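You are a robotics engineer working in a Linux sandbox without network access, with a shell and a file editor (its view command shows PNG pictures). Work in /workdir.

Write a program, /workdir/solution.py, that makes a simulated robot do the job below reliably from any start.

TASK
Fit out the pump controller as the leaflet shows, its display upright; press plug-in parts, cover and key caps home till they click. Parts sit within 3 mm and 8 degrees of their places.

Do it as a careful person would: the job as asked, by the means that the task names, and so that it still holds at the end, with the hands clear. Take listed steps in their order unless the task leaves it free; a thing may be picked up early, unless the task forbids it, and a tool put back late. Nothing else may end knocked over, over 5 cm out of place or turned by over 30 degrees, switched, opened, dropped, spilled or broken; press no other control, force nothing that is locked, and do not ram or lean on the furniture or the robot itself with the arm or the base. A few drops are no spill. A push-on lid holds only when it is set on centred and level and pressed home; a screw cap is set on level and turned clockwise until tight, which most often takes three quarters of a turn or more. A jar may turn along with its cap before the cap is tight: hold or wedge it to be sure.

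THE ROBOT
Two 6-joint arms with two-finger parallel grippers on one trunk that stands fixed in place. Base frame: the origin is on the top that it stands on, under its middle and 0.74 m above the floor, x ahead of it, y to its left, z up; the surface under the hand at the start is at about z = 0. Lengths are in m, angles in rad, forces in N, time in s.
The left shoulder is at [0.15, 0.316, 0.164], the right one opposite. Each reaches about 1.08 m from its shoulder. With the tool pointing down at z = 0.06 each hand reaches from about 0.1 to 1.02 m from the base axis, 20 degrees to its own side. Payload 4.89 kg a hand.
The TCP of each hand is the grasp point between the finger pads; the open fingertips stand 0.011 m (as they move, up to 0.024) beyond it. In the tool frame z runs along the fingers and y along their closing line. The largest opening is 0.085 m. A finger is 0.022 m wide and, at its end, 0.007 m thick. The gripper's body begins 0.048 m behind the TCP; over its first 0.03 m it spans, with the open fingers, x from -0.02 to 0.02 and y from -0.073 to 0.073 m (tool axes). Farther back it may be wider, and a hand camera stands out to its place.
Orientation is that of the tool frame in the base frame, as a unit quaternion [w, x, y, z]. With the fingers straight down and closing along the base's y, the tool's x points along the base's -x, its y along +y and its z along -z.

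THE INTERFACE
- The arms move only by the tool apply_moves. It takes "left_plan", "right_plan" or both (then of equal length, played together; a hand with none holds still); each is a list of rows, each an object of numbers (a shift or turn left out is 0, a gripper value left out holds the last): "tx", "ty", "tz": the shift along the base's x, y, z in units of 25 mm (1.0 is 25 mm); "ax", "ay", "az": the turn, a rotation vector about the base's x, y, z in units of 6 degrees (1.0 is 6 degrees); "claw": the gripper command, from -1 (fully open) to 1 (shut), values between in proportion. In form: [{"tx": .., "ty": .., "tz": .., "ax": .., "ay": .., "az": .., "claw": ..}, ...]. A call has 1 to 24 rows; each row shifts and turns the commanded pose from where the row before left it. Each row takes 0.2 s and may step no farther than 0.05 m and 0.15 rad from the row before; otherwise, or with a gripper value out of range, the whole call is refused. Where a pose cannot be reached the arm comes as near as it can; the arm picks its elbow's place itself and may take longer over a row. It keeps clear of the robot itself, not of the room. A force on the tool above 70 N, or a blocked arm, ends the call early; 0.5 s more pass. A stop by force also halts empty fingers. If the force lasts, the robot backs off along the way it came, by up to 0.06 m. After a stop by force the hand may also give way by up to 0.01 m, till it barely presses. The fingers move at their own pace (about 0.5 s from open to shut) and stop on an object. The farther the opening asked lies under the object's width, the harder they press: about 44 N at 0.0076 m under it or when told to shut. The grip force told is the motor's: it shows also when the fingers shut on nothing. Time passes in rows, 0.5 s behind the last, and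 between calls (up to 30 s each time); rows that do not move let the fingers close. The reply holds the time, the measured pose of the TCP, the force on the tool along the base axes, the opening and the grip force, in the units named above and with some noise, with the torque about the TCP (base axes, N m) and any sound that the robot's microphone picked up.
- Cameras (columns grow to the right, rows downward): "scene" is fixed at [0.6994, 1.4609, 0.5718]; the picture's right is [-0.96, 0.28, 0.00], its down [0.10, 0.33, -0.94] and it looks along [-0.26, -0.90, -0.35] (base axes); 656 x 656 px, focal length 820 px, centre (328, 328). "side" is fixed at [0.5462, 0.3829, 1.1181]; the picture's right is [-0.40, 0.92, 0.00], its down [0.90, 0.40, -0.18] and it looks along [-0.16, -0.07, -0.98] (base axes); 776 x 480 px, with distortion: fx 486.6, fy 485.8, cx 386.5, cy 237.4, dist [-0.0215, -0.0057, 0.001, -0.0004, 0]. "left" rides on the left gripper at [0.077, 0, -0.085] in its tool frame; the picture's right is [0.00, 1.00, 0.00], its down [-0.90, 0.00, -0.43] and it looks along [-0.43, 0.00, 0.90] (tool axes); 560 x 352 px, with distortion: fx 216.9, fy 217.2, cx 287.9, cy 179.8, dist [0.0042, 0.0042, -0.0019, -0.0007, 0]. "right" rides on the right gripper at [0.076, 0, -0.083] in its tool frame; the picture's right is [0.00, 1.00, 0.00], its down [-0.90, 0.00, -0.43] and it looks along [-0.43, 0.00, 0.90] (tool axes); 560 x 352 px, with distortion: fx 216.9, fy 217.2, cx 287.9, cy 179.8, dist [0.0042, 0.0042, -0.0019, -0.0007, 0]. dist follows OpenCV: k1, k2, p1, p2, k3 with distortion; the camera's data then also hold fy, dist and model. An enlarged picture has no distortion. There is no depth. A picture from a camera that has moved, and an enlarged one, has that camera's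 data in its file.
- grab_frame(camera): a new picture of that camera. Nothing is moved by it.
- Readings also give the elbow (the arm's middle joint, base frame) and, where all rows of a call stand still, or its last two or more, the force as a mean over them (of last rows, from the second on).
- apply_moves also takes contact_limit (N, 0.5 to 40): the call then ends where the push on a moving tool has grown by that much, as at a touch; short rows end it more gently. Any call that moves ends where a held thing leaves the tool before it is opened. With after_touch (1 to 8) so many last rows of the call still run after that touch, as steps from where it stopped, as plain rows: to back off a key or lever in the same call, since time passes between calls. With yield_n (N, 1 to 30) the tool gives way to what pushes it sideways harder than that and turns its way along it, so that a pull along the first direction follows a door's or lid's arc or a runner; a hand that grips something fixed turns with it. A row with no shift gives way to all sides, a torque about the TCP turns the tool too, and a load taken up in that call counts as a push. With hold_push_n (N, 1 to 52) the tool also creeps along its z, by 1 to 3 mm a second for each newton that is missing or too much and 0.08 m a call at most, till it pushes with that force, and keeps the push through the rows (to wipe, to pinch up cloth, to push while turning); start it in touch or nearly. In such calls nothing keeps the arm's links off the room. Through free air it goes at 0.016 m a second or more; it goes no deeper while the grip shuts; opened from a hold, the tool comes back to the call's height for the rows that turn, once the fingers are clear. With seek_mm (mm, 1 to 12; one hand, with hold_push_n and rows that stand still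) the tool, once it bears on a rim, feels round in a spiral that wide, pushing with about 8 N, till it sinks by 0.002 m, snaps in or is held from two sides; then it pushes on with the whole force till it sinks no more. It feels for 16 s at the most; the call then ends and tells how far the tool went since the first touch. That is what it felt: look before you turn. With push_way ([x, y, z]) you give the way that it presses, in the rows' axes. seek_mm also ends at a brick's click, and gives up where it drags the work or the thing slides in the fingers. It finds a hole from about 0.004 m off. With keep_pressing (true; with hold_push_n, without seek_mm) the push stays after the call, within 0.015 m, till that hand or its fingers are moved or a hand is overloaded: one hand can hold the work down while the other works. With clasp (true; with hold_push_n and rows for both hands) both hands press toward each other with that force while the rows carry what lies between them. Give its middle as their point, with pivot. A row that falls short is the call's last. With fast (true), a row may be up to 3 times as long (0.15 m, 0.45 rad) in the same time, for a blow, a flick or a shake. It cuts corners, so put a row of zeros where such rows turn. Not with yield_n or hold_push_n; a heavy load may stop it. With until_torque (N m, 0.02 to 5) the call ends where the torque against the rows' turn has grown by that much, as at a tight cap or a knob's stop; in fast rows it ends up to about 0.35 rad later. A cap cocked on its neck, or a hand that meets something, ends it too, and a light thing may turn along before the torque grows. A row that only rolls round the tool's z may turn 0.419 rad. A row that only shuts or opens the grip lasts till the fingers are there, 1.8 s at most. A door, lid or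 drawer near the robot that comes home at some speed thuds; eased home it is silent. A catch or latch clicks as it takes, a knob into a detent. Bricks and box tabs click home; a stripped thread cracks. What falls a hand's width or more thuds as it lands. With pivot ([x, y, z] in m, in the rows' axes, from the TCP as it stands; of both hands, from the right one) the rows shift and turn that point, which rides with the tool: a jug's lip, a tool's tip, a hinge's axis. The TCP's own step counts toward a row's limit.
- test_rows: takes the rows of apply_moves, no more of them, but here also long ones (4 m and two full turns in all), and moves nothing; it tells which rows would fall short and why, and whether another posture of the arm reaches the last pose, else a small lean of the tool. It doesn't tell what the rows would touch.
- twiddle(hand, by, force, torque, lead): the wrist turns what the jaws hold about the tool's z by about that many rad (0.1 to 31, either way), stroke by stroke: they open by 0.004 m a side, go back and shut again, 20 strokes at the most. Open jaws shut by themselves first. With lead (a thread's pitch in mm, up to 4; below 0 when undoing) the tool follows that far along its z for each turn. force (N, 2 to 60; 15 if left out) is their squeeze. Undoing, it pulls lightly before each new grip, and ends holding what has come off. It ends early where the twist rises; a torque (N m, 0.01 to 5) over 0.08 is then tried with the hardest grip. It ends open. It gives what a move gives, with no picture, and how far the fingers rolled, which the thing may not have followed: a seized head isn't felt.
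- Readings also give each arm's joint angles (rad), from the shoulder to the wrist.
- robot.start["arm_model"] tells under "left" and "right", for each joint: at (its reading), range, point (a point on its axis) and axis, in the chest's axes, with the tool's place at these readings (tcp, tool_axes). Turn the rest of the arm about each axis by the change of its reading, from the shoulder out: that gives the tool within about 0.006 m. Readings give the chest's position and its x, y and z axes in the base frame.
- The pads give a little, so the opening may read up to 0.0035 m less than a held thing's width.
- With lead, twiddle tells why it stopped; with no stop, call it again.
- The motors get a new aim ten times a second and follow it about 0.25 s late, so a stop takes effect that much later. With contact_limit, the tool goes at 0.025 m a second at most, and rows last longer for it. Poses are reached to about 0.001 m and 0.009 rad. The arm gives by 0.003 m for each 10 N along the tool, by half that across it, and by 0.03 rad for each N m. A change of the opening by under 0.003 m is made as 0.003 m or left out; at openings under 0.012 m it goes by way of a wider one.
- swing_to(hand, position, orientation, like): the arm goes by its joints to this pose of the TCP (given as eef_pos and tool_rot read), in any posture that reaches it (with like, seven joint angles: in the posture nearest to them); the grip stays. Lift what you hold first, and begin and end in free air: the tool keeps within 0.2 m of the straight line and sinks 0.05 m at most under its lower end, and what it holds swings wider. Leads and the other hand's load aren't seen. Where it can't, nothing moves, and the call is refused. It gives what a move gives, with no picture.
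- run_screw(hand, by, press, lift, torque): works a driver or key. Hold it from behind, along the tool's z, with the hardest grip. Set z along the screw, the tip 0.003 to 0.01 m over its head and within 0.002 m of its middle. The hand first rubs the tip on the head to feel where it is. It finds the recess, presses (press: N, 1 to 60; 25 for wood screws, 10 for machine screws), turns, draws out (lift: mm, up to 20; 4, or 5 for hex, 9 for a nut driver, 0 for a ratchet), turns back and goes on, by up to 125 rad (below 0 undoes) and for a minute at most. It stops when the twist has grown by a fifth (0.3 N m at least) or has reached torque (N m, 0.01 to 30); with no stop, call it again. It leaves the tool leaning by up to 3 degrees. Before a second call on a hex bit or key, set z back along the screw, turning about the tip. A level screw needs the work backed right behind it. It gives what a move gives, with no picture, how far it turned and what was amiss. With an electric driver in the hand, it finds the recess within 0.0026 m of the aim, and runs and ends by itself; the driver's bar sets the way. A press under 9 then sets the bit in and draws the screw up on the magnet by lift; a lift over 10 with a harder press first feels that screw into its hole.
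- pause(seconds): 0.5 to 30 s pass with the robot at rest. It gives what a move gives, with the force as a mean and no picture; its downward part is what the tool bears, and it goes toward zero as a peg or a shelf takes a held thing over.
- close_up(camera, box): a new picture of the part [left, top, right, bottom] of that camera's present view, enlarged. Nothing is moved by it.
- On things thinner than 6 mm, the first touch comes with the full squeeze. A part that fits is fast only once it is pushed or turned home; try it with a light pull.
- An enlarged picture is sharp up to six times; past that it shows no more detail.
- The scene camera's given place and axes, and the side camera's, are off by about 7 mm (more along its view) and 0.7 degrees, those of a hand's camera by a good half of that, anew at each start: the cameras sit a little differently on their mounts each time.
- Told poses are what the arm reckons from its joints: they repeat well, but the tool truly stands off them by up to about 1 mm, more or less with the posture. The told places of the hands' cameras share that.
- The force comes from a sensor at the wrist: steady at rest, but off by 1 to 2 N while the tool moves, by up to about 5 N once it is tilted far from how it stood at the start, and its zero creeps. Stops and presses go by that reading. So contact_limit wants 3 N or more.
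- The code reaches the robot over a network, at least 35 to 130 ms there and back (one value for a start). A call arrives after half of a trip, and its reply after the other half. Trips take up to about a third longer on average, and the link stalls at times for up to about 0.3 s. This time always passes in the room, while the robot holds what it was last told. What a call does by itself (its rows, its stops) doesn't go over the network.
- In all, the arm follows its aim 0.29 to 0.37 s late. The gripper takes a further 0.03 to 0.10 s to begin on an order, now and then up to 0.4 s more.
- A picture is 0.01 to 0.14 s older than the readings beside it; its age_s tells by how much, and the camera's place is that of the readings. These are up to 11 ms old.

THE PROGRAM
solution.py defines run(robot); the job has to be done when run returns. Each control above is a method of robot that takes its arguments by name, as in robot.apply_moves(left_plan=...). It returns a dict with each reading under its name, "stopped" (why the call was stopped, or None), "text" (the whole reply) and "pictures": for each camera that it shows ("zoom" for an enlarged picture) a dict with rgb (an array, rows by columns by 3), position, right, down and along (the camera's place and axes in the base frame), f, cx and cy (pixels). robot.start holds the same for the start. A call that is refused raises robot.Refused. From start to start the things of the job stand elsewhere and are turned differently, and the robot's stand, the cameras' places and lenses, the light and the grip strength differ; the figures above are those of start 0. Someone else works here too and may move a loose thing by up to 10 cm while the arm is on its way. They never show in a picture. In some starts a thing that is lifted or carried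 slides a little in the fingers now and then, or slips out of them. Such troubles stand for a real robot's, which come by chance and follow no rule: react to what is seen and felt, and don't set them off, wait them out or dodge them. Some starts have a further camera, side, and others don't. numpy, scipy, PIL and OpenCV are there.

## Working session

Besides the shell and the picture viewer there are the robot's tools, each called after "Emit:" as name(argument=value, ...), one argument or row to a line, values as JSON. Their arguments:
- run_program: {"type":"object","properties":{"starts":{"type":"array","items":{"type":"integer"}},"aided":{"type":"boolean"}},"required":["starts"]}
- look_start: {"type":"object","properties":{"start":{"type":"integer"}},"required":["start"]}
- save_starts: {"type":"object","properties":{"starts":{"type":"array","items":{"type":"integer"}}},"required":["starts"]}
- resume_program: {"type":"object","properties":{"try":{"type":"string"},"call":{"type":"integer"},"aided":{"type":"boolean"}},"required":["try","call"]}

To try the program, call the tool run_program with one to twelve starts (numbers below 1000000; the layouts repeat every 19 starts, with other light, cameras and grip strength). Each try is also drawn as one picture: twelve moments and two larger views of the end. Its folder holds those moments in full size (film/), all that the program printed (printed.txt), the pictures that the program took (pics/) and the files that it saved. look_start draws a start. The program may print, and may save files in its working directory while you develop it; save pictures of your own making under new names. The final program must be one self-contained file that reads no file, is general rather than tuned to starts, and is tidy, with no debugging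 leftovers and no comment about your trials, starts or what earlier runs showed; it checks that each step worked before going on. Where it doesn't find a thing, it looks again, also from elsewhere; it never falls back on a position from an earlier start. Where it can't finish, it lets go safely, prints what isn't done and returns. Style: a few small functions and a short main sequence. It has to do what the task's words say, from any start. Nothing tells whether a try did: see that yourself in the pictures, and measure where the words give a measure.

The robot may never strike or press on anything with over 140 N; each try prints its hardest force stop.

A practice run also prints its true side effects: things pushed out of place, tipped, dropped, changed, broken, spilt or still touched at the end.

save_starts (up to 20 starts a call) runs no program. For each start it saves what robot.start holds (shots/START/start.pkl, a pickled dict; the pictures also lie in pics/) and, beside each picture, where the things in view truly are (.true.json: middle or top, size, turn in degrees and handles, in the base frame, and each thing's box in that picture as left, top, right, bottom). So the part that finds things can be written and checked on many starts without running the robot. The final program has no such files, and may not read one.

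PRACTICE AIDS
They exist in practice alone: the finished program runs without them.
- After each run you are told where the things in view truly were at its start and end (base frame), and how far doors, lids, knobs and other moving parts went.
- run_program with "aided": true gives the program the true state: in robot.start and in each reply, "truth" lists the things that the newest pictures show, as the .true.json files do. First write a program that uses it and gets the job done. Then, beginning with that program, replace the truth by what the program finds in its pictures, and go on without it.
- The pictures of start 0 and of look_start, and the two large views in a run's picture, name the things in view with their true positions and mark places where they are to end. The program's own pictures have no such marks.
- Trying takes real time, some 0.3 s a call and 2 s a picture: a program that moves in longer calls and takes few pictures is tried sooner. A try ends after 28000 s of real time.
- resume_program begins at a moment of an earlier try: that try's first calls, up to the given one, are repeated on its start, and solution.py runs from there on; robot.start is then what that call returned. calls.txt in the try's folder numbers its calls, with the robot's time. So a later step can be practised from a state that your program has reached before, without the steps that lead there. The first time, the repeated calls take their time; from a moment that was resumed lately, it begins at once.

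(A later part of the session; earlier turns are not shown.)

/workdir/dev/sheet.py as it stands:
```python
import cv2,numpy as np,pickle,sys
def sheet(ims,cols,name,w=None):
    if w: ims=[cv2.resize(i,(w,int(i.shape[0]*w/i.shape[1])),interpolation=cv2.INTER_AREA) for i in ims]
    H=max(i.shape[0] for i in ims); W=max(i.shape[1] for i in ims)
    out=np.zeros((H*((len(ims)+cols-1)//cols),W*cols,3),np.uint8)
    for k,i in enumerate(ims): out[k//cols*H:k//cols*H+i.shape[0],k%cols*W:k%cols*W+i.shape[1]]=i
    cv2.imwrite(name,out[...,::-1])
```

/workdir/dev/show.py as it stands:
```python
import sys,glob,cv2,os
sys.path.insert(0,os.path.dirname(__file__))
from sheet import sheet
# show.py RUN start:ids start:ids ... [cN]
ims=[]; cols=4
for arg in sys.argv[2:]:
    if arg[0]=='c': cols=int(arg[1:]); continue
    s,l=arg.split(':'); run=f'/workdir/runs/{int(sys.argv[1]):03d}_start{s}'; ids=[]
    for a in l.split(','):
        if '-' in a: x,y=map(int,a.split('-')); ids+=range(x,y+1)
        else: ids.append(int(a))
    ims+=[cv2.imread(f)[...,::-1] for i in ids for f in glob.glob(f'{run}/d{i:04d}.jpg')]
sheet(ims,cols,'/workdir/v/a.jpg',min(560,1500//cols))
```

Emit:
run_program(
  starts=[120,121,122,123,124,126,127,128,129,130,131,132],
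)

```text
start 120: the program ran to its end; ended at 1612 s after 1120 calls; force stops 0; side effects: none; picture: runs/029_start120/film.png
truly, at the start (base frame, m): white capacitor middle [0.198, 0.219, 0.028], turned -46.0 degrees; green terminal plug middle [0.256, 0.384, 0.007], turned 94.0 degrees; orange terminal plug middle [0.324, 0.342, 0.007], turned 23.0 degrees; grey terminal plug middle [0.342, 0.513, 0.007], turned 98.0 degrees; black relay middle [0.541, 0.148, 0.007], turned -170.0 degrees; purple flow module middle [0.55, 0.545, 0.006], turned 88.0 degrees; blue relay middle [0.406, 0.367, 0.007], turned -113.0 degrees; red fuse middle [0.523, 0.335, 0.006], turned -141.0 degrees; yellow fuse middle [0.714, 0.466, 0.006], turned 150.0 degrees; display module middle [0.422, 0.045, 0.017], turned -172.0 degrees; controller cover middle [0.343, -0.045, 0.027], turned -44.0 degrees; red key cap middle [0.122, -0.017, 0.006], turned 70.0 degrees; yellow key cap middle [0.182, 0.317, 0.006], turned 180.0 degrees; white key cap middle [0.278, 0.275, 0.006], turned -35.0 degrees; black key cap middle [0.474, 0.137, 0.006], turned 105.0 degrees; controller housing middle [0.412, 0.235, 0.03], turned -135.0 degrees
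truly, at the end (base frame, m): white capacitor middle [0.406, 0.23, 0.048], turned -39.0 degrees; green terminal plug middle [0.477, 0.255, 0.036], turned 46.0 degrees; orange terminal plug middle [0.454, 0.278, 0.036], turned 45.0 degrees; grey terminal plug middle [0.432, 0.3, 0.036], turned -135.0 degrees; black relay middle [0.453, 0.233, 0.038], turned 46.0 degrees; purple flow module middle [0.431, 0.255, 0.035], turned 45.0 degrees; blue relay middle [0.409, 0.277, 0.035], turned 45.0 degrees; red fuse middle [0.434, 0.202, 0.034], turned -135.0 degrees; yellow fuse middle [0.38, 0.259, 0.034], turned 45.0 degrees; display module middle [0.387, 0.176, 0.038], turned -135.0 degrees; controller cover middle [0.406, 0.23, 0.055], turned -134.0 degrees; red key cap middle [0.367, 0.239, 0.057], turned -9.0 degrees; yellow key cap middle [0.355, 0.226, 0.057], turned 139.0 degrees; white key cap middle [0.342, 0.213, 0.057], turned 57.0 degrees; black key cap middle [0.329, 0.2, 0.057], turned -138.0 degrees; controller housing middle [0.411, 0.235, 0.03], turned -135.0 degrees
end 1611.8 1120 187

start 121: the program ran to its end; ended at 1631 s after 1129 calls; force stops 0; side effects: none; picture: runs/029_start121/film.png
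truly, at the start (base frame, m): white capacitor middle [0.399, 0.076, 0.028], turned -162.0 degrees; green terminal plug middle [0.363, 0.429, 0.007], turned -41.0 degrees; orange terminal plug middle [0.702, 0.412, 0.007], turned 47.0 degrees; grey terminal plug middle [0.494, 0.334, 0.007], turned 20.0 degrees; black relay middle [0.552, 0.241, 0.007], turned 8.0 degrees; purple flow module middle [0.396, 0.526, 0.006], turned -147.0 degrees; blue relay middle [0.654, 0.301, 0.007], turned 136.0 degrees; red fuse middle [0.74, 0.443, 0.006], turned -93.0 degrees; yellow fuse middle [0.504, 0.16, 0.006], turned 34.0 degrees; display module middle [0.269, 0.317, 0.017], turned -119.0 degrees; controller cover middle [0.403, -0.105, 0.027], turned 129.0 degrees; red key cap middle [0.181, -0.008, 0.006], turned -58.0 degrees; yellow key cap middle [0.349, 0.052, 0.006], turned 11.0 degrees; white key cap middle [0.257, 0.199, 0.006], turned -80.0 degrees; black key cap middle [0.11, 0.197, 0.006], turned 113.0 degrees; controller housing middle [0.412, 0.235, 0.03], turned -135.0 degrees
truly, at the end (base frame, m): white capacitor middle [0.406, 0.23, 0.048], turned -146.0 degrees; green terminal plug middle [0.477, 0.255, 0.036], turned 45.0 degrees; orange terminal plug middle [0.454, 0.278, 0.036], turned 45.0 degrees; grey terminal plug middle [0.432, 0.3, 0.036], turned 45.0 degrees; black relay middle [0.453, 0.233, 0.038], turned 45.0 degrees; purple flow module middle [0.431, 0.255, 0.035], turned -135.0 degrees; blue relay middle [0.409, 0.276, 0.035], turned 45.0 degrees; red fuse middle [0.434, 0.202, 0.033], turned 44.0 degrees; yellow fuse middle [0.38, 0.259, 0.033], turned 45.0 degrees; display module middle [0.386, 0.176, 0.038], turned -135.0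 degrees; controller cover middle [0.406, 0.23, 0.055], turned -135.0 degrees; red key cap middle [0.367, 0.239, 0.057], turned -45.0 degrees; yellow key cap middle [0.354, 0.226, 0.057], turned 48.0 degrees; white key cap middle [0.342, 0.213, 0.057], turned -3.0 degrees; black key cap middle [0.329, 0.201, 0.057], turned -142.0 degrees; controller housing middle [0.411, 0.235, 0.03], turned -135.0 degrees
end 1630.6 1129 201

start 122: the program ran to its end; ended at 1777 s after 1181 calls; force stops 0; side effects: none; picture: runs/029_start122/film.png
truly, at the start (base frame, m): white capacitor middle [0.218, -0.118, 0.028], turned -9.0 degrees; green terminal plug middle [0.537, 0.203, 0.007], turned 125.0 degrees; orange terminal plug middle [0.696, 0.446, 0.007], turned 160.0 degrees; grey terminal plug middle [0.404, 0.546, 0.007], turned 162.0 degrees; black relay middle [0.586, 0.253, 0.007], turned 40.0 degrees; purple flow module middle [0.547, 0.13, 0.006], turned -62.0 degrees; blue relay middle [0.59, 0.489, 0.007], turned -60.0 degrees; red fuse middle [0.647, 0.288, 0.006], turned 61.0 degrees; yellow fuse middle [0.257, 0.299, 0.006], turned -64.0 degrees; display module middle [0.486, 0.158, 0.017], turned -103.0 degrees; controller cover middle [0.364, -0.07, 0.027], turned 129.0 degrees; red key cap middle [0.087, 0.06, 0.006], turned -114.0 degrees; yellow key cap middle [0.451, 0.057, 0.006], turned -35.0 degrees; white key cap middle [0.329, 0.1, 0.006], turned -7.0 degrees; black key cap middle [0.128, -0.029, 0.006], turned 53.0 degrees; controller leaflet middle [0.685, 0.093, 0.133], turned -135.0 degrees
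truly, at the end (base frame, m): white capacitor middle [0.407, 0.229, 0.048], turned 38.0 degrees; green terminal plug middle [0.479, 0.255, 0.036], turned 45.0 degrees; orange terminal plug middle [0.455, 0.278, 0.036], turned 45.0 degrees; grey terminal plug middle [0.433, 0.3, 0.036], turned -135.0 degrees; black relay middle [0.454, 0.233, 0.038], turned 45.0 degrees; purple flow module middle [0.432, 0.255, 0.035], turned 45.0 degrees; blue relay middle [0.41, 0.276, 0.035], turned -136.0 degrees; red fuse middle [0.435, 0.202, 0.034], turned -135.0 degrees; yellow fuse middle [0.381, 0.259, 0.034], turned -135.0 degrees; display module middle [0.388, 0.176, 0.038], turned -135.0 degrees; controller cover middle [0.407, 0.23, 0.055], turned -135.0 degrees; red key cap middle [0.368, 0.239, 0.057], turned -108.0 degrees; yellow key cap middle [0.356, 0.226, 0.057], turned -29.0 degrees; white key cap middle [0.343, 0.213, 0.057], turned 21.0 degrees; black key cap middle [0.33, 0.201, 0.057], turned 141.0 degrees; controller housing middle [0.412, 0.235, 0.03], turned -135.0 degrees
end 1776.5 1181 237

start 123: the program ran to its end; ended at 1748 s after 1250 calls; force stops 0; side effects: none; picture: runs/029_start123/film.png
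truly, at the start (base frame, m): white capacitor middle [0.113, 0.253, 0.028], turned -175.0 degrees; green terminal plug middle [0.35, 0.397, 0.007], turned -112.0 degrees; orange terminal plug middle [0.555, 0.146, 0.007], turned 114.0 degrees; grey terminal plug middle [0.632, 0.494, 0.007], turned -12.0 degrees; black relay middle [0.42, 0.411, 0.007], turned -146.0 degrees; purple flow module middle [0.496, 0.564, 0.006], turned 44.0 degrees; blue relay middle [0.477, 0.461, 0.007], turned -80.0 degrees; red fuse middle [0.697, 0.478, 0.006], turned -74.0 degrees; yellow fuse middle [0.601, 0.175, 0.006], turned -110.0 degrees; display module middle [0.122, 0.169, 0.017], turned 175.0 degrees; controller cover middle [0.393, -0.126, 0.027], turned 131.0 degrees; red key cap middle [0.568, 0.251, 0.006], turned -38.0 degrees; yellow key cap middle [0.316, 0.303, 0.006], turned -19.0 degrees; white key cap middle [0.28, 0.192, 0.006], turned -173.0 degrees; black key cap middle [0.143, -0.103, 0.006], turned 41.0 degrees; controller leaflet middle [0.738, 0.127, 0.133], turned -134.0 degrees
truly, at the end (base frame, m): white capacitor middle [0.406, 0.23, 0.048], turned -135.0 degrees; green terminal plug middle [0.478, 0.254, 0.036], turned -136.0 degrees; orange terminal plug middle [0.454, 0.278, 0.036], turned 45.0 degrees; grey terminal plug middle [0.432, 0.3, 0.036], turned 45.0 degrees; black relay middle [0.453, 0.232, 0.038], turned -135.0 degrees; purple flow module middle [0.431, 0.255, 0.035], turned -135.0 degrees; blue relay middle [0.409, 0.276, 0.035], turned -136.0 degrees; red fuse middle [0.433, 0.202, 0.034], turned 45.0 degrees; yellow fuse middle [0.38, 0.259, 0.034], turned 45.0 degrees; display module middle [0.386, 0.176, 0.038], turned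 -136.0 degrees; controller cover middle [0.406, 0.23, 0.055], turned -135.0 degrees; red key cap middle [0.367, 0.239, 0.057], turned 162.0 degrees; yellow key cap middle [0.354, 0.227, 0.057], turned 60.0 degrees; white key cap middle [0.342, 0.214, 0.057], turned -29.0 degrees; black key cap middle [0.329, 0.201, 0.057], turned 5.0 degrees; controller housing middle [0.411, 0.235, 0.03], turned -135.0 degrees
capacitor: stopped in row 10 (left hand): the held thing left the tool; the commanded pose is now the measured one
capacitor: stopped in row 4 (left hand): the held thing left the tool; the commanded pose is now the measured one
end 1748.3 1250 255

start 124: the program ran to its end; ended at 1842 s after 1217 calls; force stops 0; side effects: none; picture: runs/029_start124/film.png
truly, at the start (base frame, m): white capacitor middle [0.277, 0.323, 0.028], turned 60.0 degrees; green terminal plug middle [0.64, 0.281, 0.007], turned 146.0 degrees; orange terminal plug middle [0.427, 0.409, 0.007], turned 109.0 degrees; grey terminal plug middle [0.476, 0.347, 0.007], turned -32.0 degrees; black relay middle [0.703, 0.339, 0.007], turned 75.0 degrees; purple flow module middle [0.483, 0.588, 0.006], turned -102.0 degrees; blue relay middle [0.736, 0.396, 0.007], turned -40.0 degrees; red fuse middle [0.5, 0.166, 0.006], turned 24.0 degrees; yellow fuse middle [0.69, 0.46, 0.006], turned 85.0 degrees; display module middle [0.329, 0.283, 0.017], turned 32.0 degrees; controller cover middle [0.31, -0.082, 0.027], turned -37.0 degrees; red key cap middle [0.324, 0.065, 0.006], turned -80.0 degrees; yellow key cap middle [0.388, 0.371, 0.006], turned -119.0 degrees; white key cap middle [0.121, 0.12, 0.006], turned -14.0 degrees; black key cap middle [0.42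, 0.072, 0.006], turned -61.0 degrees; controller leaflet middle [0.729, 0.146, 0.133], turned -138.0 degrees
truly, at the end (base frame, m): white capacitor middle [0.406, 0.23, 0.048], turned 29.0 degrees; green terminal plug middle [0.478, 0.255, 0.036], turned 46.0 degrees; orange terminal plug middle [0.454, 0.278, 0.036], turned -135.0 degrees; grey terminal plug middle [0.432, 0.3, 0.036], turned -135.0 degrees; black relay middle [0.453, 0.233, 0.038], turned -134.0 degrees; purple flow module middle [0.431, 0.255, 0.035], turned -135.0 degrees; blue relay middle [0.409, 0.277, 0.035], turned 45.0 degrees; red fuse middle [0.434, 0.203, 0.034], turned -135.0 degrees; yellow fuse middle [0.38, 0.259, 0.034], turned 45.0 degrees; display module middle [0.387, 0.176, 0.038], turned -135.0 degrees; controller cover middle [0.406, 0.23, 0.055], turned -135.0 degrees; red key cap middle [0.367, 0.239, 0.057], turned 8.0 degrees; yellow key cap middle [0.355, 0.226, 0.057], turned 40.0 degrees; white key cap middle [0.342, 0.214, 0.057], turned -146.0 degrees; black key cap middle [0.329, 0.201, 0.057], turned 178.0 degrees; controller housing middle [0.412, 0.235, 0.03], turned -135.0 degrees
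end 1841.6 1217 219

start 126: the program ran to its end; ended at 1713 s after 1184 calls; force stops 0; side effects: none; picture: runs/029_start126/film.png
truly, at the start (base frame, m): white capacitor middle [0.388, 0.065, 0.028], turned -145.0 degrees; green terminal plug middle [0.307, 0.376, 0.007], turned -117.0 degrees; orange terminal plug middle [0.486, 0.126, 0.007], turned 79.0 degrees; grey terminal plug middle [0.428, 0.013, 0.007], turned 8.0 degrees; black relay middle [0.235, 0.342, 0.007], turned -138.0 degrees; purple flow module middle [0.311, 0.477, 0.006], turned -38.0 degrees; blue relay middle [0.598, 0.205, 0.007], turned -22.0 degrees; red fuse middle [0.469, 0.552, 0.006], turned -143.0 degrees; yellow fuse middle [0.242, 0.245, 0.006], turned 2.0 degrees; display module middle [0.531, 0.18, 0.017], turned -134.0 degrees; controller cover middle [0.295, -0.06, 0.027], turned 39.0 degrees; red key cap middle [0.45, 0.078, 0.006], turned 67.0 degrees; yellow key cap middle [0.311, 0.304, 0.006], turned 10.0 degrees; white key cap middle [0.128, 0.024, 0.006], turned 142.0 degrees; black key cap middle [0.134, -0.036, 0.006], turned 90.0 degrees; black parts holder middle [0.566, 0.389, 0.007], turned -135.0 degrees
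truly, at the end (base frame, m): white capacitor middle [0.406, 0.23, 0.048], turned -129.0 degrees; green terminal plug middle [0.478, 0.254, 0.036], turned 44.0 degrees; orange terminal plug middle [0.454, 0.278, 0.036], turned 45.0 degrees; grey terminal plug middle [0.433, 0.3, 0.036], turned -135.0 degrees; black relay middle [0.453, 0.233, 0.038], turned -134.0 degrees; purple flow module middle [0.431, 0.255, 0.035], turned -135.0 degrees; blue relay middle [0.409, 0.277, 0.035], turned 45.0 degrees; red fuse middle [0.434, 0.202, 0.034], turned -135.0 degrees; yellow fuse middle [0.38, 0.259, 0.034], turned 45.0 degrees; display module middle [0.386, 0.176, 0.038], turned -135.0 degrees; controller cover middle [0.406, 0.23, 0.055], turned -135.0 degrees; red key cap middle [0.367, 0.239, 0.057], turned 92.0 degrees; yellow key cap middle [0.355, 0.227, 0.057], turned -21.0 degrees; white key cap middle [0.342, 0.214, 0.057], turned -145.0 degrees; black key cap middle [0.329, 0.201, 0.057], turned -125.0 degrees; controller housing middle [0.412, 0.235, 0.03], turned -135.0 degrees
flow module: stopped in row 17 (left hand): the held thing left the tool; the commanded pose is now the measured one
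black key cap: stopped in row 2 (left hand): the held thing left the tool; the commanded pose is now the measured one
end 1713.3 1184 191

start 127: the program ran to its end; ended at 2903 s after 1606 calls; force stops 0; side effects: none; picture: runs/029_start127/film.png
truly, at the start (base frame, m): white capacitor middle [0.071, 0.089, 0.028], turned -172.0 degrees; green terminal plug middle [0.35, 0.438, 0.007], turned -168.0 degrees; orange terminal plug middle [0.654, 0.28, 0.007], turned 77.0 degrees; grey terminal plug middle [0.525, 0.142, 0.007], turned -20.0 degrees; black relay middle [0.29, 0.35, 0.007], turned -52.0 degrees; purple flow module middle [0.403, 0.016, 0.006], turned 136.0 degrees; blue relay middle [0.587, 0.522, 0.007], turned -65.0 degrees; red fuse middle [0.206, 0.336, 0.006], turned 89.0 degrees; yellow fuse middle [0.387, 0.399, 0.006], turned 117.0 degrees; display module middle [0.229, 0.245, 0.017], turned -57.0 degrees; controller cover middle [0.294, -0.087, 0.027], turned 148.0 degrees; red key cap middle [0.176, 0.274, 0.006], turned -43.0 degrees; yellow key cap middle [0.314, 0.296, 0.006], turned -134.0 degrees; white key cap middle [-0.023, 0.071, 0.006], turned 49.0 degrees; black key cap middle [0.122, -0.127, 0.006], turned -79.0 degrees; controller leaflet middle [0.659, 0.068, 0.133], turned -131.0 degrees
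truly, at the end (base frame, m): white capacitor middle [0.371, 0.194, 0.048], turned 86.0 degrees; green terminal plug middle [0.442, 0.219, 0.036], turned -135.0 degrees; orange terminal plug middle [0.419, 0.243, 0.036], turned 45.0 degrees; grey terminal plug middle [0.397, 0.264, 0.036], turned -136.0 degrees; black relay middle [0.417, 0.197, 0.038], turned -135.0 degrees; purple flow module middle [0.396, 0.219, 0.035], turned 45.0 degrees; blue relay middle [0.373, 0.241, 0.035], turned -135.0 degrees; red fuse middle [0.398, 0.167, 0.034], turned -135.0 degrees; yellow fuse middle [0.345, 0.224, 0.033], turned -135.0 degrees; display module middle [0.351, 0.141, 0.038], turned -135.0 degrees; controller cover middle [0.371, 0.195, 0.055], turned -135.0 degrees; red key cap middle [0.332, 0.204, 0.057], turned -30.0 degrees; yellow key cap middle [0.319, 0.191, 0.057], turned 34.0 degrees; white key cap middle [0.306, 0.178, 0.057], turned -46.0 degrees; black key cap middle [0.294, 0.166, 0.057], turned 13.0 degrees; controller housing middle [0.376, 0.2, 0.03], turned -135.0 degrees
grey plug: stopped in row 19 (left hand): the held thing left the tool; the commanded pose is now the measured one
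black key cap: stopped in row 2 (left hand): the held thing left the tool; the commanded pose is now the measured one
white key cap: it cannot be taken from above
end 2902.7 1606 1761

start 128: the program ran to its end; ended at 1733 s after 1175 calls; force stops 0; side effects: none; picture: runs/029_start128/film.png
truly, at the start (base frame, m): white capacitor middle [0.348, 0.046, 0.028], turned 168.0 degrees; green terminal plug middle [0.683, 0.459, 0.007], turned -175.0 degrees; orange terminal plug middle [0.618, 0.511, 0.007], turned -45.0 degrees; grey terminal plug middle [0.55, 0.23, 0.007], turned 32.0 degrees; black relay middle [0.448, 0.47, 0.007], turned 177.0 degrees; purple flow module middle [0.429, 0.404, 0.006], turned 78.0 degrees; blue relay middle [0.366, 0.52, 0.007], turned -47.0 degrees; red fuse middle [0.318, 0.365, 0.006], turned 33.0 degrees; yellow fuse middle [0.378, 0.377, 0.006], turned 131.0 degrees; display module middle [0.088, -0.039, 0.017], turned -149.0 degrees; controller cover middle [0.426, -0.082, 0.027], turned -179.0 degrees; red key cap middle [0.42, 0.111, 0.006], turned -141.0 degrees; yellow key cap middle [0.217, 0.357, 0.006], turned 31.0 degrees; white key cap middle [0.042, 0.16, 0.006], turned -89.0 degrees; black key cap middle [0.186, 0.202, 0.006], turned 44.0 degrees; controller leaflet middle [0.677, 0.161, 0.133], turned -137.0 degrees
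truly, at the end (base frame, m): white capacitor middle [0.407, 0.23, 0.048], turned -178.0 degrees; green terminal plug middle [0.477, 0.256, 0.036], turned 46.0 degrees; orange terminal plug middle [0.454, 0.279, 0.036], turned -134.0 degrees; grey terminal plug middle [0.431, 0.3, 0.036], turned -134.0 degrees; black relay middle [0.453, 0.234, 0.038], turned -134.0 degrees; purple flow module middle [0.431, 0.255, 0.035], turned 46.0 degrees; blue relay middle [0.408, 0.277, 0.035], turned -134.0 degrees; red fuse middle [0.435, 0.203, 0.034], turned -134.0 degrees; yellow fuse middle [0.38, 0.259, 0.034], turned 46.0 degrees; display module middle [0.388, 0.176, 0.038], turned -134.0 degrees; controller cover middle [0.407, 0.23, 0.055], turned -134.0 degrees; red key cap middle [0.367, 0.238, 0.057], turned -15.0 degrees; yellow key cap middle [0.355, 0.225, 0.057], turned -114.0 degrees; white key cap middle [0.343, 0.212, 0.057], turned -31.0 degrees; black key cap middle [0.33, 0.199, 0.057], turned -63.0 degrees; controller housing middle [0.412, 0.235, 0.03], turned -134.0 degrees
grey plug: the fingers missed it
end 1732.8 1175 224

start 129: the program ran to its end; ended at 1675 s after 1120 calls; force stops 0; side effects: none; picture: runs/029_start129/film.png
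truly, at the start (base frame, m): white capacitor middle [0.23, 0.23, 0.028], turned 175.0 degrees; green terminal plug middle [0.407, 0.543, 0.007], turned -52.0 degrees; orange terminal plug middle [0.515, 0.315, 0.007], turned 22.0 degrees; grey terminal plug middle [0.618, 0.254, 0.007], turned 53.0 degrees; black relay middle [0.666, 0.508, 0.007], turned -96.0 degrees; purple flow module middle [0.293, 0.342, 0.006], turned 5.0 degrees; blue relay middle [0.722, 0.447, 0.007], turned -149.0 degrees; red fuse middle [0.659, 0.303, 0.006], turned 41.0 degrees; yellow fuse middle [0.232, 0.36, 0.006], turned -69.0 degrees; display module middle [0.516, 0.151, 0.017], turned 85.0 degrees; controller cover middle [0.338, -0.123, 0.027], turned -18.0 degrees; red key cap middle [0.152, 0.171, 0.006], turned -137.0 degrees; yellow key cap middle [0.412, 0.045, 0.006], turned -34.0 degrees; white key cap middle [0.251, 0.294, 0.006], turned -53.0 degrees; black key cap middle [0.182, -0.032, 0.006], turned 140.0 degrees; black parts holder middle [0.566, 0.389, 0.007], turned -135.0 degrees
truly, at the end (base frame, m): white capacitor middle [0.406, 0.23, 0.048], turned 180.0 degrees; green terminal plug middle [0.477, 0.255, 0.036], turned 46.0 degrees; orange terminal plug middle [0.454, 0.278, 0.036], turned 45.0 degrees; grey terminal plug middle [0.432, 0.3, 0.036], turned 45.0 degrees; black relay middle [0.453, 0.233, 0.038], turned 46.0 degrees; purple flow module middle [0.431, 0.255, 0.035], turned 45.0 degrees; blue relay middle [0.408, 0.277, 0.035], turned 45.0 degrees; red fuse middle [0.434, 0.203, 0.034], turned 45.0 degrees; yellow fuse middle [0.38, 0.259, 0.033], turned 45.0 degrees; display module middle [0.387, 0.176, 0.038], turned -135.0 degrees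; controller cover middle [0.406, 0.23, 0.055], turned -134.0 degrees; red key cap middle [0.367, 0.239, 0.057], turned 4.0 degrees; yellow key cap middle [0.355, 0.226, 0.057], turned -32.0 degrees; white key cap middle [0.342, 0.213, 0.057], turned 61.0 degrees; black key cap middle [0.329, 0.2, 0.057], turned -177.0 degrees; controller housing middle [0.411, 0.235, 0.03], turned -134.0 degrees
black key cap: the fingers met something
end 1675.2 1120 203

start 130: the program ran to its end; ended at 1733 s after 1234 calls; force stops 0; side effects: none; picture: runs/029_start130/film.png
truly, at the start (base frame, m): white capacitor middle [0.359, 0.053, 0.028], turned 93.0 degrees; green terminal plug middle [0.583, 0.212, 0.007], turned 146.0 degrees; orange terminal plug middle [0.689, 0.322, 0.007], turned -76.0 degrees; grey terminal plug middle [0.468, 0.097, 0.007], turned 105.0 degrees; black relay middle [0.431, 0.434, 0.007], turned -48.0 degrees; purple flow module middle [0.614, 0.26, 0.006], turned -88.0 degrees; blue relay middle [0.46, 0.156, 0.007], turned 108.0 degrees; red fuse middle [0.354, 0.427, 0.006], turned -137.0 degrees; yellow fuse middle [0.312, 0.305, 0.006], turned 10.0 degrees; display module middle [0.182, 0.163, 0.018], turned -41.0 degrees; controller cover middle [0.265, -0.068, 0.027], turned -155.0 degrees; red key cap middle [0.243, 0.268, 0.006], turned -16.0 degrees; yellow key cap middle [0.514, 0.174, 0.006], turned -115.0 degrees; white key cap middle [0.088, 0.139, 0.006], turned -127.0 degrees; black key cap middle [0.223, 0.222, 0.006], turned -57.0 degrees; black parts holder middle [0.566, 0.389, 0.007], turned -135.0 degrees
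truly, at the end (base frame, m): white capacitor middle [0.406, 0.23, 0.048], turned 117.0 degrees; green terminal plug middle [0.478, 0.255, 0.036], turned 45.0 degrees; orange terminal plug middle [0.454, 0.278, 0.036], turned 46.0 degrees; grey terminal plug middle [0.432, 0.3, 0.036], turned -135.0 degrees; black relay middle [0.453, 0.233, 0.038], turned 46.0 degrees; purple flow module middle [0.431, 0.255, 0.035], turned 45.0 degrees; blue relay middle [0.409, 0.277, 0.035], turned 45.0 degrees; red fuse middle [0.434, 0.203, 0.034], turned -135.0 degrees; yellow fuse middle [0.38, 0.259, 0.034], turned 45.0 degrees; display module middle [0.387, 0.176, 0.038], turned -135.0 degrees; controller cover middle [0.406, 0.23, 0.055], turned -135.0 degrees; red key cap middle [0.368, 0.239, 0.057], turned -47.0 degrees; yellow key cap middle [0.355, 0.226, 0.057], turned 107.0 degrees; white key cap middle [0.342, 0.214, 0.057], turned 5.0 degrees; black key cap middle [0.329, 0.201, 0.057], turned -114.0 degrees; controller housing middle [0.412, 0.235, 0.03], turned -135.0 degrees
red fuse: the fingers missed it
end 1732.5 1234 233

start 131: the program ran to its end; ended at 1767 s after 1147 calls; force stops 0; side effects: none; picture: runs/029_start131/film.png
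truly, at the start (base frame, m): white capacitor middle [0.229, 0.284, 0.028], turned -139.0 degrees; green terminal plug middle [0.615, 0.532, 0.007], turned -86.0 degrees; orange terminal plug middle [0.612, 0.272, 0.007], turned -73.0 degrees; grey terminal plug middle [0.358, 0.466, 0.007], turned -173.0 degrees; black relay middle [0.397, 0.504, 0.007], turned -70.0 degrees; purple flow module middle [0.556, 0.198, 0.006], turned -6.0 degrees; blue relay middle [0.502, 0.114, 0.007], turned 107.0 degrees; red fuse middle [0.248, 0.235, 0.006], turned -30.0 degrees; yellow fuse middle [0.671, 0.302, 0.006], turned -33.0 degrees; display module middle [0.379, 0.381, 0.017], turned -172.0 degrees; controller cover middle [0.38, -0.055, 0.027], turned 51.0 degrees; red key cap middle [0.23, 0.377, 0.006], turned 27.0 degrees; yellow key cap middle [0.332, 0.297, 0.006], turned 38.0 degrees; white key cap middle [0.437, 0.112, 0.006], turned -86.0 degrees; black key cap middle [0.079, 0.269, 0.006], turned 19.0 degrees; black parts holder middle [0.566, 0.389, 0.007], turned -135.0 degrees
truly, at the end (base frame, m): white capacitor middle [0.406, 0.231, 0.048], turned -124.0 degrees; green terminal plug middle [0.478, 0.255, 0.036], turned 45.0 degrees; orange terminal plug middle [0.454, 0.278, 0.036], turned 44.0 degrees; grey terminal plug middle [0.433, 0.3, 0.036], turned 45.0 degrees; black relay middle [0.453, 0.233, 0.038], turned -135.0 degrees; purple flow module middle [0.431, 0.255, 0.035], turned 44.0 degrees; blue relay middle [0.409, 0.277, 0.035], turned 44.0 degrees; red fuse middle [0.434, 0.203, 0.034], turned -135.0 degrees; yellow fuse middle [0.38, 0.259, 0.033], turned 45.0 degrees; display module middle [0.386, 0.177, 0.038], turned -136.0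 degrees; controller cover middle [0.406, 0.23, 0.055], turned -135.0 degrees; red key cap middle [0.367, 0.24, 0.057], turned 25.0 degrees; yellow key cap middle [0.355, 0.227, 0.057], turned 60.0 degrees; white key cap middle [0.342, 0.214, 0.057], turned -90.0 degrees; black key cap middle [0.329, 0.201, 0.057], turned 174.0 degrees; controller housing middle [0.412, 0.236, 0.03], turned -135.0 degrees
orange plug: it does not lie as expected
red fuse: stopped in row 2 (left hand): the held thing left the tool; the commanded pose is now the measured one
end 1767.1 1147 212

start 132: the program ran to its end; ended at 1540 s after 1047 calls; force stops 0; side effects: none; picture: runs/029_start132/film.png
truly, at the start (base frame, m): white capacitor middle [0.383, 0.062, 0.028], turned 148.0 degrees; green terminal plug middle [0.556, 0.234, 0.007], turned -54.0 degrees; orange terminal plug middle [0.246, 0.305, 0.007], turned 61.0 degrees; grey terminal plug middle [0.544, 0.154, 0.007], turned -39.0 degrees; black relay middle [0.672, 0.499, 0.007], turned -173.0 degrees; purple flow module middle [0.738, 0.33, 0.006], turned -108.0 degrees; blue relay middle [0.618, 0.279, 0.007], turned -118.0 degrees; red fuse middle [0.417, 0.44, 0.006], turned -43.0 degrees; yellow fuse middle [0.705, 0.422, 0.006], turned 162.0 degrees; display module middle [0.43, 0.09, 0.017], turned 148.0 degrees; controller cover middle [0.339, -0.134, 0.027], turned -78.0 degrees; red key cap middle [0.085, 0.056, 0.006], turned 128.0 degrees; yellow key cap middle [0.173, 0.219, 0.006], turned 126.0 degrees; white key cap middle [0.131, 0.131, 0.006], turned 41.0 degrees; black key cap middle [0.283, 0.25, 0.006], turned 55.0 degrees; controller leaflet middle [0.679,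 0.075, 0.133], turned -132.0 degrees
truly, at the end (base frame, m): white capacitor middle [0.406, 0.23, 0.048], turned 170.0 degrees; green terminal plug middle [0.478, 0.254, 0.036], turned -135.0 degrees; orange terminal plug middle [0.454, 0.278, 0.036], turned -136.0 degrees; grey terminal plug middle [0.432, 0.3, 0.036], turned 45.0 degrees; black relay middle [0.452, 0.233, 0.038], turned 45.0 degrees; purple flow module middle [0.431, 0.254, 0.035], turned 45.0 degrees; blue relay middle [0.409, 0.277, 0.035], turned -135.0 degrees; red fuse middle [0.433, 0.202, 0.034], turned -135.0 degrees; yellow fuse middle [0.38, 0.259, 0.033], turned -135.0 degrees; display module middle [0.386, 0.176, 0.038], turned -136.0 degrees; controller cover middle [0.406, 0.23, 0.055], turned -135.0 degrees; red key cap middle [0.367, 0.239, 0.057], turned 18.0 degrees; yellow key cap middle [0.354, 0.226, 0.057], turned -45.0 degrees; white key cap middle [0.342, 0.214, 0.057], turned -53.0 degrees; black key cap middle [0.329, 0.201, 0.057], turned -25.0 degrees; controller housing middle [0.411, 0.235, 0.03], turned -135.0 degrees
end 1540.0 1047 173
```

```bash
cd /workdir; sed -n '/DONE black key cap/,/DONE white key cap/p' runs/029_start127/log.txt | grep -v -E 'identify.* no |^\S+ wide' | cut -c1-190 | head -70
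```

```text
[1375|945] DONE black key cap cpu 221
[1390|953] locate white key cap left False ['#191', '#192'] [0.66, 0.46] (-15.6,81.7,6.0) +x off=0.0 yaw=-131.6 moved [0.0, 0.0, 0.0] [0.0, 0.0, 0.0]
[1418|965] identify #200 OK [('white key cap', 0.99)] (-14.0,80.4,7.8) +x off=0.3 yaw=-131.1 0.9s
[1438|974] locate white key cap left False ['#201', '#202'] [0.44, 0.41] (-14.8,80.1,9.1) +x off=0.1 yaw=-131.3 moved [0.0, 0.0, 0.0] [0.0, 0.0, 0.0]
[1464|979] identify #204 OK [('white key cap', 0.96)] (-14.0,82.0,7.4) +x off=0.1 yaw=-131.7 1.1s
[1479|987] locate white key cap left False ['#205', '#206'] [0.91, 0.48] (-13.8,82.2,8.5) +x off=0.3 yaw=-131.4 moved [0.0, 0.0, 0.0] [0.0, 0.0, 0.0]
[1492|992] identify #208 OK [('white key cap', 0.82)] (-31.4,61.7,6.7) +x off=0.1 yaw=50.4 2.1s
[1502|999] locate white key cap left True ['#209', '#210'] [0.91, 0.93] (-14.5,81.4,6.2) +x off=8.9 yaw=-131.3 moved [16.8, 18.7, -0.7] [-4.9, -5.7, 176.2]
[1502|999] seating_plan white key cap left False 0.0s
[1502|1001] carrying_plan white key cap left True 4.6s
[1524|1011] take white key cap left #211 a=0.90 seen [-0.1, 0.7, 0.0] [0.0, -0.0, -0.4] width 26.0/26/38 tool (-32.6,80.7,52.0) -z off=40.8 yaw=138.7 held [-0.6, -0.1, -0.6] [-0.2, -0.2, -0.
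[1558|1015] hold True #212 a=1.00 slid [-0.2, -0.1, -0.1] [-0.0, -0.0, 0.0] w=26.0
[1564|1018]   send {'contact_limit': 3} stopped:  the force on the tool changed by as much as  heard: None F [-0.3, -1.9, 0.6] part in housing (352.8,-192.3,6.8) +x off=8.9 yaw=3.4 []
[1566|1020] put white key cap (-15.1,81.4,6.8) +x off=8.9 yaw=-131.6
[1581|1028] locate white key cap left False ['#213', '#214'] [0.59, 0.52] (-15.1,81.4,6.8) +x off=8.9 yaw=-131.6 moved [0.0, 0.0, 0.0] [0.0, 0.0, 0.0]
[1607|1040] identify #222 OK [('white key cap', 0.99)] (-16.1,81.2,7.9) +x off=0.3 yaw=-131.0 0.9s
[1627|1049] locate white key cap left False ['#223', '#224'] [0.6, 0.5] (-17.0,80.9,9.3) +x off=0.1 yaw=-131.2 moved [0.0, 0.0, 0.0] [0.0, 0.0, 0.0]
[1650|1054] identify #226 OK [('white key cap', 0.94)] (-33.8,63.1,7.3) +x off=0.1 yaw=48.2 0.8s
[1666|1062] locate white key cap left True ['#227', '#228'] [0.94, 0.5] (-15.9,81.6,6.0) +x off=0.0 yaw=-131.9 moved [17.7, 18.3, -2.2] [-0.4, -0.3, 179.7]
[1666|1062] seating_plan white key cap left False 0.0s
[1666|1064] carrying_plan white key cap left True 5.2s
[1687|1073] take white key cap left #229 a=0.94 seen [0.2, 0.4, 0.0] [0.0, -0.0, -0.3] width 26.0/26/38 tool (-34.5,82.2,51.3) -z off=43.9 yaw=-42.4 held [0.6, 0.0, 0.4] [0.3, 0.1, -0.2]
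[1721|1077] hold True #230 a=1.00 slid [-0.3, 0.0, -0.2] [-0.1, 0.0, 0.2] w=26.0
[1727|1080]   send {'contact_limit': 3} stopped:  the force on the tool changed by as much as  heard: None F [-0.9, -2.3, 0.7] part in housing (352.6,-193.0,6.0) +x off=0.1 yaw=3.2 []
[1729|1082] put white key cap (-15.5,82.1,6.0) +x off=0.1 yaw=-131.8
[1744|1090] locate white key cap left True ['#231', '#232'] [0.91, 0.5] (-14.7,81.1,6.0) -y off=0.0 yaw=-136.2 moved [0.8, -0.9, 0.0] [-62.6, -64.7, -3.5]
[1744|1090] seating_plan white key cap left False 0.0s
[1744|1092] carrying_plan white key cap left True 10.2s
[1776|1101] take white key cap left #233 a=0.84 seen [-0.1, 0.5, 0.0] [0.0, -0.0, 2.1] width 26.5/26/38 tool (-31.6,80.1,52.5) -z off=35.3 yaw=-44.1 held [0.1, 0.0, -0.5] [0.3, -0.2, -0.2]
[1776|1102] REFUSED left (296.0,21.8,52.5) -z off=35.2 yaw=-30.2
[1776|1103] REFUSED left (341.5,-27.4,52.5) -z off=35.2 yaw=149.8
[1776|1104] REFUSED left (337.5,-31.3,52.5) -z off=35.2 yaw=119.8
[1776|1105] REFUSED left (341.6,-16.5,52.5) -z off=35.2 yaw=-150.2
[1776|1106] REFUSED left (337.7,-12.5,52.5) -z off=35.2 yaw=-120.2
[1776|1107] REFUSED left (322.7,-27.2,52.5) -z off=35.2 yaw=29.8
[1776|1108] REFUSED left (326.8,-12.4,52.5) -z off=35.2 yaw=-60.2
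[1776|1109] REFUSED left (322.8,-16.3,52.5) -z off=35.2 yaw=-30.2
[1776|1110] REFUSED left (300.5,-21.4,52.5) -z off=35.2 yaw=119.8
[1776|1111] REFUSED left (295.0,-22.8,52.5) -z off=35.2 yaw=89.8
[1776|1112] REFUSED left (304.6,-6.6,52.5) -z off=35.2 yaw=-150.2
[1776|1113] REFUSED left (289.6,-21.3,52.5) -z off=35.2 yaw=59.8
[1776|1114] REFUSED left (300.7,-2.6,52.5) -z off=35.2 yaw=-120.2
[1776|1115] REFUSED left (285.8,-6.4,52.5) -z off=35.2 yaw=-30.2
[1776|1116] REFUSED left (375.7,-4.7,52.5) -z off=35.2 yaw=119.8
[1776|1117] REFUSED left (360.9,-0.6,52.5) -z off=35.2 yaw=29.8
[1776|1118] REFUSED left (359.5,4.9,52.5) -z off=35.2 yaw=-0.2
[1776|1119] REFUSED left (290.2,-49.6,52.5) -z off=35.2 yaw=119.8
[1776|1120] REFUSED left (284.8,-51.0,52.5) -z off=35.2 yaw=89.8
[1776|1121] REFUSED left (295.7,-40.2,52.5) -z off=35.2 yaw=179.8
[1776|1122] REFUSED left (279.4,-49.5,52.5) -z off=35.2 yaw=59.8
[1776|1123] REFUSED left (294.3,-34.8,52.5) -z off=35.2 yaw=-150.2
[1776|1124] REFUSED left (290.4,-30.8,52.5) -z off=35.2 yaw=-120.2
[1776|1125] REFUSED left (275.5,-34.6,52.5) -z off=35.2 yaw=-30.2
[1776|1126] REFUSED left (337.3,-3.2,52.5) -z off=35.2 yaw=89.8
[1776|1127] REFUSED left (327.9,2.3,52.5) -z off=35.2 yaw=29.8
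[1776|1128] REFUSED left (326.5,7.8,52.5) -z off=35.2 yaw=-0.2
[1776|1129] REFUSED left (328.0,13.2,52.5) -z off=35.2 yaw=-30.2
[1776|1130] REFUSED left (332.3,-60.9,52.5) -z off=35.2 yaw=119.8
[1776|1131] REFUSED left (336.3,-56.9,52.5) -z off=35.2 yaw=149.8
[1776|1132] REFUSED left (336.4,-46.1,52.5) -z off=35.2 yaw=-150.2
[1776|1133] REFUSED left (332.5,-42.0,52.5) -z off=35.2 yaw=-120.2
[1776|1134] REFUSED left (317.6,-45.9,52.5) -z off=35.2 yaw=-30.2
[1776|1135] REFUSED left (321.6,-42.0,52.5) -z off=35.2 yaw=-60.2
[1776|1136] REFUSED left (375.7,-34.7,52.5) -z off=35.2 yaw=119.8
[1776|1137] REFUSED left (379.8,-19.9,52.5) -z off=35.2 yaw=-150.2
[1776|1138] REFUSED left (375.9,-15.8,52.5) -z off=35.2 yaw=-120.2
[1776|1139] REFUSED left (370.5,-14.3,52.5) -z off=35.2 yaw=-90.2
[1776|1140] REFUSED left (359.5,-25.1,52.5) -z off=35.2 yaw=-0.2
[1776|1141] REFUSED left (365.0,-15.8,52.5) -z off=35.2 yaw=-60.2
[1935|1145] hold True #234 a=0.94 slid [0.0, 0.1, -0.0] [0.0, -0.0, -0.0] w=26.0
```

```bash
cd /workdir && for s in 128 129 130 131; do echo == $s; grep -B3 -A4 -E "MISHAP.*(missed|met some|expected)" runs/029_start$s/log.txt | grep -v -E 'identify.* no |^\S+ wide' | cut -c1-215; done
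```

```text
== 128
[167|127] locate grey plug left True ['#36', '#37'] [0.98, 0.98] (561.9,236.7,7.0) +x off=0.0 yaw=-147.2 moved [0.1, -0.4, 0.0] [0.0, 0.0, 0.1]
[167|127] seating_plan grey plug left False 0.0s
[167|129] carrying_plan grey plug left True 6.4s
[192|139] MISHAP in take the fingers missed it
[192|139] take grey plug left #38 a=0.99 seen [-0.0, -0.1, -0.0] [-0.0, -0.0, -0.5] width 41.0/29/41 tool (547.9,230.5,28.0) -z off=9.9 yaw=-58.1 held None
[200|147] locate grey plug left False ['#39', '#40'] [0.01, 0.03] (561.9,236.5,7.0) +x off=0.0 yaw=-147.7 moved [0.0, 0.0, 0.0] [0.0, 0.0, 0.0]
[207|151] identify #42 OK [('grey plug', 0.94)] (519.8,170.4,6.1) +x off=1.8 yaw=-147.2 2.3s
== 129
[1174|809] locate black key cap left True ['#167', '#168'] [0.94, 0.77] (171.6,-21.8,5.3) +x off=21.6 yaw=-39.9 moved [-0.4, -0.8, -0.7] [17.3, -12.9, 1.7]
[1174|809] seating_plan black key cap left False 0.0s
[1194|818]   send {'contact_limit': 5} stopped: the force on the tool changed by as much as w heard: None F [0.0, 4.3, -1.0]  []
[1194|818] MISHAP in take the fingers met something
[1194|818] take black key cap left #169 a=0.97 seen [-0.2, -1.0, 0.0] [-0.0, -0.0, -0.4] width 24.1/12/24 tool (193.8,-43.6,23.8) +x off=34.6 yaw=135.0 held None
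[1208|827] locate black key cap left True ['#170', '#171'] [0.9, 0.73] (171.7,-23.0,6.0) +x off=0.0 yaw=-39.4 moved [0.2, -0.2, 0.6] [-17.5, 12.6, 1.2]
[1208|827] seating_plan black key cap left False 0.0s
[1230|839] take black key cap left #172 a=1.00 seen [0.2, -0.2, 0.0] [0.0, 0.0, -0.9] width 12.3/12/24 tool (195.4,-42.2,53.6) +x off=34.7 yaw=139.5 held [-1.5, 0.0, 1.6] [0.2, -0.2, 0.3]
== 130
[893|653] locate red fuse left True ['#133', '#134'] [1.0, 0.96] (362.4,417.2,6.0) +x off=0.0 yaw=132.9 moved [-0.3, -0.1, 0.0] [-0.0, 0.0, 0.5]
[893|653] seating_plan red fuse left False 0.0s
[893|655] carrying_plan red fuse left True 4.7s
[915|665] MISHAP in take the fingers missed it
[915|665] take red fuse left #135 a=1.00 seen [-0.0, -0.3, -0.0] [0.0, 0.0, -0.5] width 34.0/22/34 tool (355.0,424.0,27.6) -z off=10.3 yaw=132.5 held None
[923|673] locate red fuse left False ['#136', '#137'] [0.02, 0.03] (362.4,416.9,6.0) +x off=0.0 yaw=132.4 moved [0.0, 0.0, 0.0] [0.0, 0.0, 0.0]
[929|677] identify #139 OK [('red fuse', 1.0)] (315.0,370.5,5.0) +x off=1.0 yaw=132.5 2.0s
== 131
[290|200] DONE grey plug cpu 48
[298|207] locate orange plug left True ['#58', '#59'] [1.0, 1.0] (616.1,258.7,7.0) +x off=0.0 yaw=106.9 moved [-0.5, 0.6, 0.0] [0.0, 0.0, 0.9]
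[298|207] seating_plan orange plug left False 0.0s
[308|214] MISHAP in take it does not lie as expected
[308|214] take orange plug left #60 a=0.09 seen [0.0, -1.8, 0.0] [0.0, -0.0, -0.2] width 30.7/19/31 tool (601.4,307.3,64.9) -z off=34.9 yaw=107.0 held None
[318|222] locate orange plug left False ['#61', '#62'] [0.05, 0.04] (616.1,256.8,7.0) +x off=0.0 yaw=106.7 moved [0.0, 0.0, 0.0] [0.0, 0.0, 0.0]
[325|226] identify #64 OK [('orange plug', 1.0)] (580.5,211.1,4.6) +x off=0.9 yaw=91.2 2.0s
```

```bash
cd /workdir && sed -n '/DONE black key cap/,/DONE white key cap/p' runs/029_start127/log.txt | grep -v -E 'identify.* no |^\S+ wide|REFUSED' | cut -c1-190 | sed -n '30,100p' | grep -v -E "send|seating_plan|hold True"; python3 dev/show.py 29 127:191,192,201,202,205,206,209,210,211,213,214,228 c4
```

```text
[1942|1150] put white key cap (-14.7,81.7,5.7) -y off=0.1 yaw=-133.8
[1957|1158] locate white key cap left False ['#235', '#236'] [0.77, 0.48] (-14.7,81.7,5.7) -y off=0.1 yaw=-133.8 moved [0.0, 0.0, 0.0] [0.0, 0.0, 0.0]
[1982|1170] identify #244 OK [('white key cap', 0.99)] (-14.5,80.9,7.9) +x off=0.2 yaw=-132.7 0.8s
[2001|1179] locate white key cap left False ['#245', '#246'] [0.59, 0.37] (-15.4,80.6,9.5) +x off=0.1 yaw=-132.6 moved [0.0, 0.0, 0.0] [0.0, 0.0, 0.0]
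[2022|1184] identify #248 OK [('white key cap', 0.83)] (-32.5,62.3,6.6) +x off=0.4 yaw=49.2 1.6s
[2031|1191] locate white key cap left True ['#249', '#250'] [0.91, 1.0] (-14.6,81.3,6.2) +x off=9.1 yaw=-132.5 moved [18.1, 18.1, -0.8] [15.7, -23.7, 173.2]
[2031|1193] carrying_plan white key cap left True 4.0s
[2053|1203] take white key cap left #251 a=0.97 seen [-0.4, 0.6, 0.0] [-0.0, 0.0, 0.0] width 26.0/26/38 tool (-33.8,78.7,51.1) -z off=38.4 yaw=137.7 held [-0.3, -0.1, -0.8] [-0.3, 0.4, -0.1]
[2094|1212] put white key cap (-15.8,80.6,6.7) +x off=9.3 yaw=-132.3
[2112|1220] locate white key cap left False ['#253', '#254'] [0.96, 0.43] (-15.8,80.6,6.7) +x off=9.3 yaw=-132.3 moved [0.0, 0.0, 0.0] [0.0, 0.0, 0.0]
[2140|1232] identify #262 OK [('white key cap', 0.97)] (-16.4,79.1,7.8) +x off=0.0 yaw=-131.9 0.9s
[2161|1241] locate white key cap left False ['#263', '#264'] [0.66, 0.36] (-17.2,78.8,9.2) +x off=0.2 yaw=-131.8 moved [0.0, 0.0, 0.0] [0.0, 0.0, 0.0]
[2187|1246] identify #266 OK [('white key cap', 0.9)] (-15.7,80.7,7.1) +x off=0.2 yaw=-132.2 1.0s
[2205|1254] locate white key cap left False ['#267', '#268'] [0.81, 0.38] (-15.6,80.9,7.9) +x off=0.1 yaw=-132.0 moved [0.0, 0.0, 0.0] [0.0, 0.0, 0.0]
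[2217|1259] identify #270 OK [('white key cap', 0.86)] (-15.8,80.4,6.5) +x off=0.4 yaw=-130.1 1.5s
[2234|1267] locate white key cap left False ['#271', '#272'] [0.94, 0.5] (-15.9,80.7,7.0) +x off=0.4 yaw=-130.8 moved [0.0, 0.0, 0.0] [0.0, 0.0, 0.0]
[2269|1271] identify #274 OK [('white key cap', 0.97)] (-14.9,80.4,6.7) +x off=0.4 yaw=-132.2 0.9s
[2286|1279] locate white key cap left False ['#275', '#276'] [0.62, 0.45] (-14.4,80.5,7.5) +x off=0.4 yaw=-132.1 moved [0.0, 0.0, 0.0] [0.0, 0.0, 0.0]
[2388|1325] locate white key cap left False ['#309', '#310'] [0.15, 0.42] (480.5,204.3,6.1) +z off=14.6 yaw=-154.9 moved [0.0, 0.0, 0.0] [0.0, 0.0, 0.0]
[2404|1332] identify #312 OK [('white key cap', 0.96)] (-15.9,79.3,6.9) +x off=0.9 yaw=-131.8 1.0s
[2436|1339] locate white key cap right True ['#313', '#314'] [0.84, 0.92] (-15.7,79.3,6.0) +x off=0.0 yaw=-131.2 moved [-0.4, -0.1, -1.5] [-0.4, 0.4, 0.1]
[2444|1342] carrying_plan white key cap left False 19.0s
[2490|1350] locate white key cap right True ['#315', '#316'] [0.86, 0.88] (-15.6,79.9,6.0) +x off=0.0 yaw=-131.7 moved [0.1, 0.6, 0.0] [0.0, 0.0, -0.5]
[2490|1352] carrying_plan white key cap right True 5.5s
[2518|1362] take white key cap right #317 a=0.99 seen [0.1, 0.1, 0.0] [-0.0, 0.0, -0.3] width 12.0/12/17 tool (-12.1,83.1,47.9) -z off=44.3 yaw=-132.1 held [1.0, -0.0, -2.0] [-0.2, -0.3, -0.
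[2535|1372] put white key cap (289.2,-1.0,6.1) +x off=0.3 yaw=-59.8
[2552|1382] locate white key cap left True ['#319', '#320'] [0.93, 1.0] (289.0,-0.7,6.0) +x off=0.0 yaw=-59.6 moved [-0.2, 0.3, -0.1] [0.1, 0.3, 0.2]
[2568|1393] take white key cap left #321 a=0.94 seen [0.2, -0.3, 0.0] [0.0, 0.0, -0.3] width 12.0/12/24 tool (300.9,-21.8,53.5) -z off=44.4 yaw=119.6 held [-1.3, -0.1, -0.7] [0.6, 0.2, -0.1]
[2586|1403] put white key cap (303.9,18.1,1.0) +z off=0.4 yaw=-149.8
[2621|1408] locate white key cap left True ['#323'] [0.55] (303.9,18.1,1.0) +z off=0.4 yaw=-149.8 moved [0.0, 0.0, 0.0] [0.0, 0.0, 0.0]
[2634|1419] take white key cap left #324 a=0.91 seen [-1.7, -0.4, 0.0] [-0.0, -0.0, -0.0] width 12.5/12/24 tool (301.7,17.0,69.3) -z off=0.6 yaw=135.3 held [0.4, -0.1, -0.3] [0.2, 0.0, 0.2]
[2638|1423] housing #326 [-0.1, 0.2, 0.0] [0.0, 0.0, -0.0]
[2648|1430] housing #327 [-0.0, -0.2, 0.0] [0.0, 0.0, 0.1]
[2648|1431] proud #328 0.34339327074788173 a=0.83 
[2648|1431] DONE white key cap cpu 1735
```

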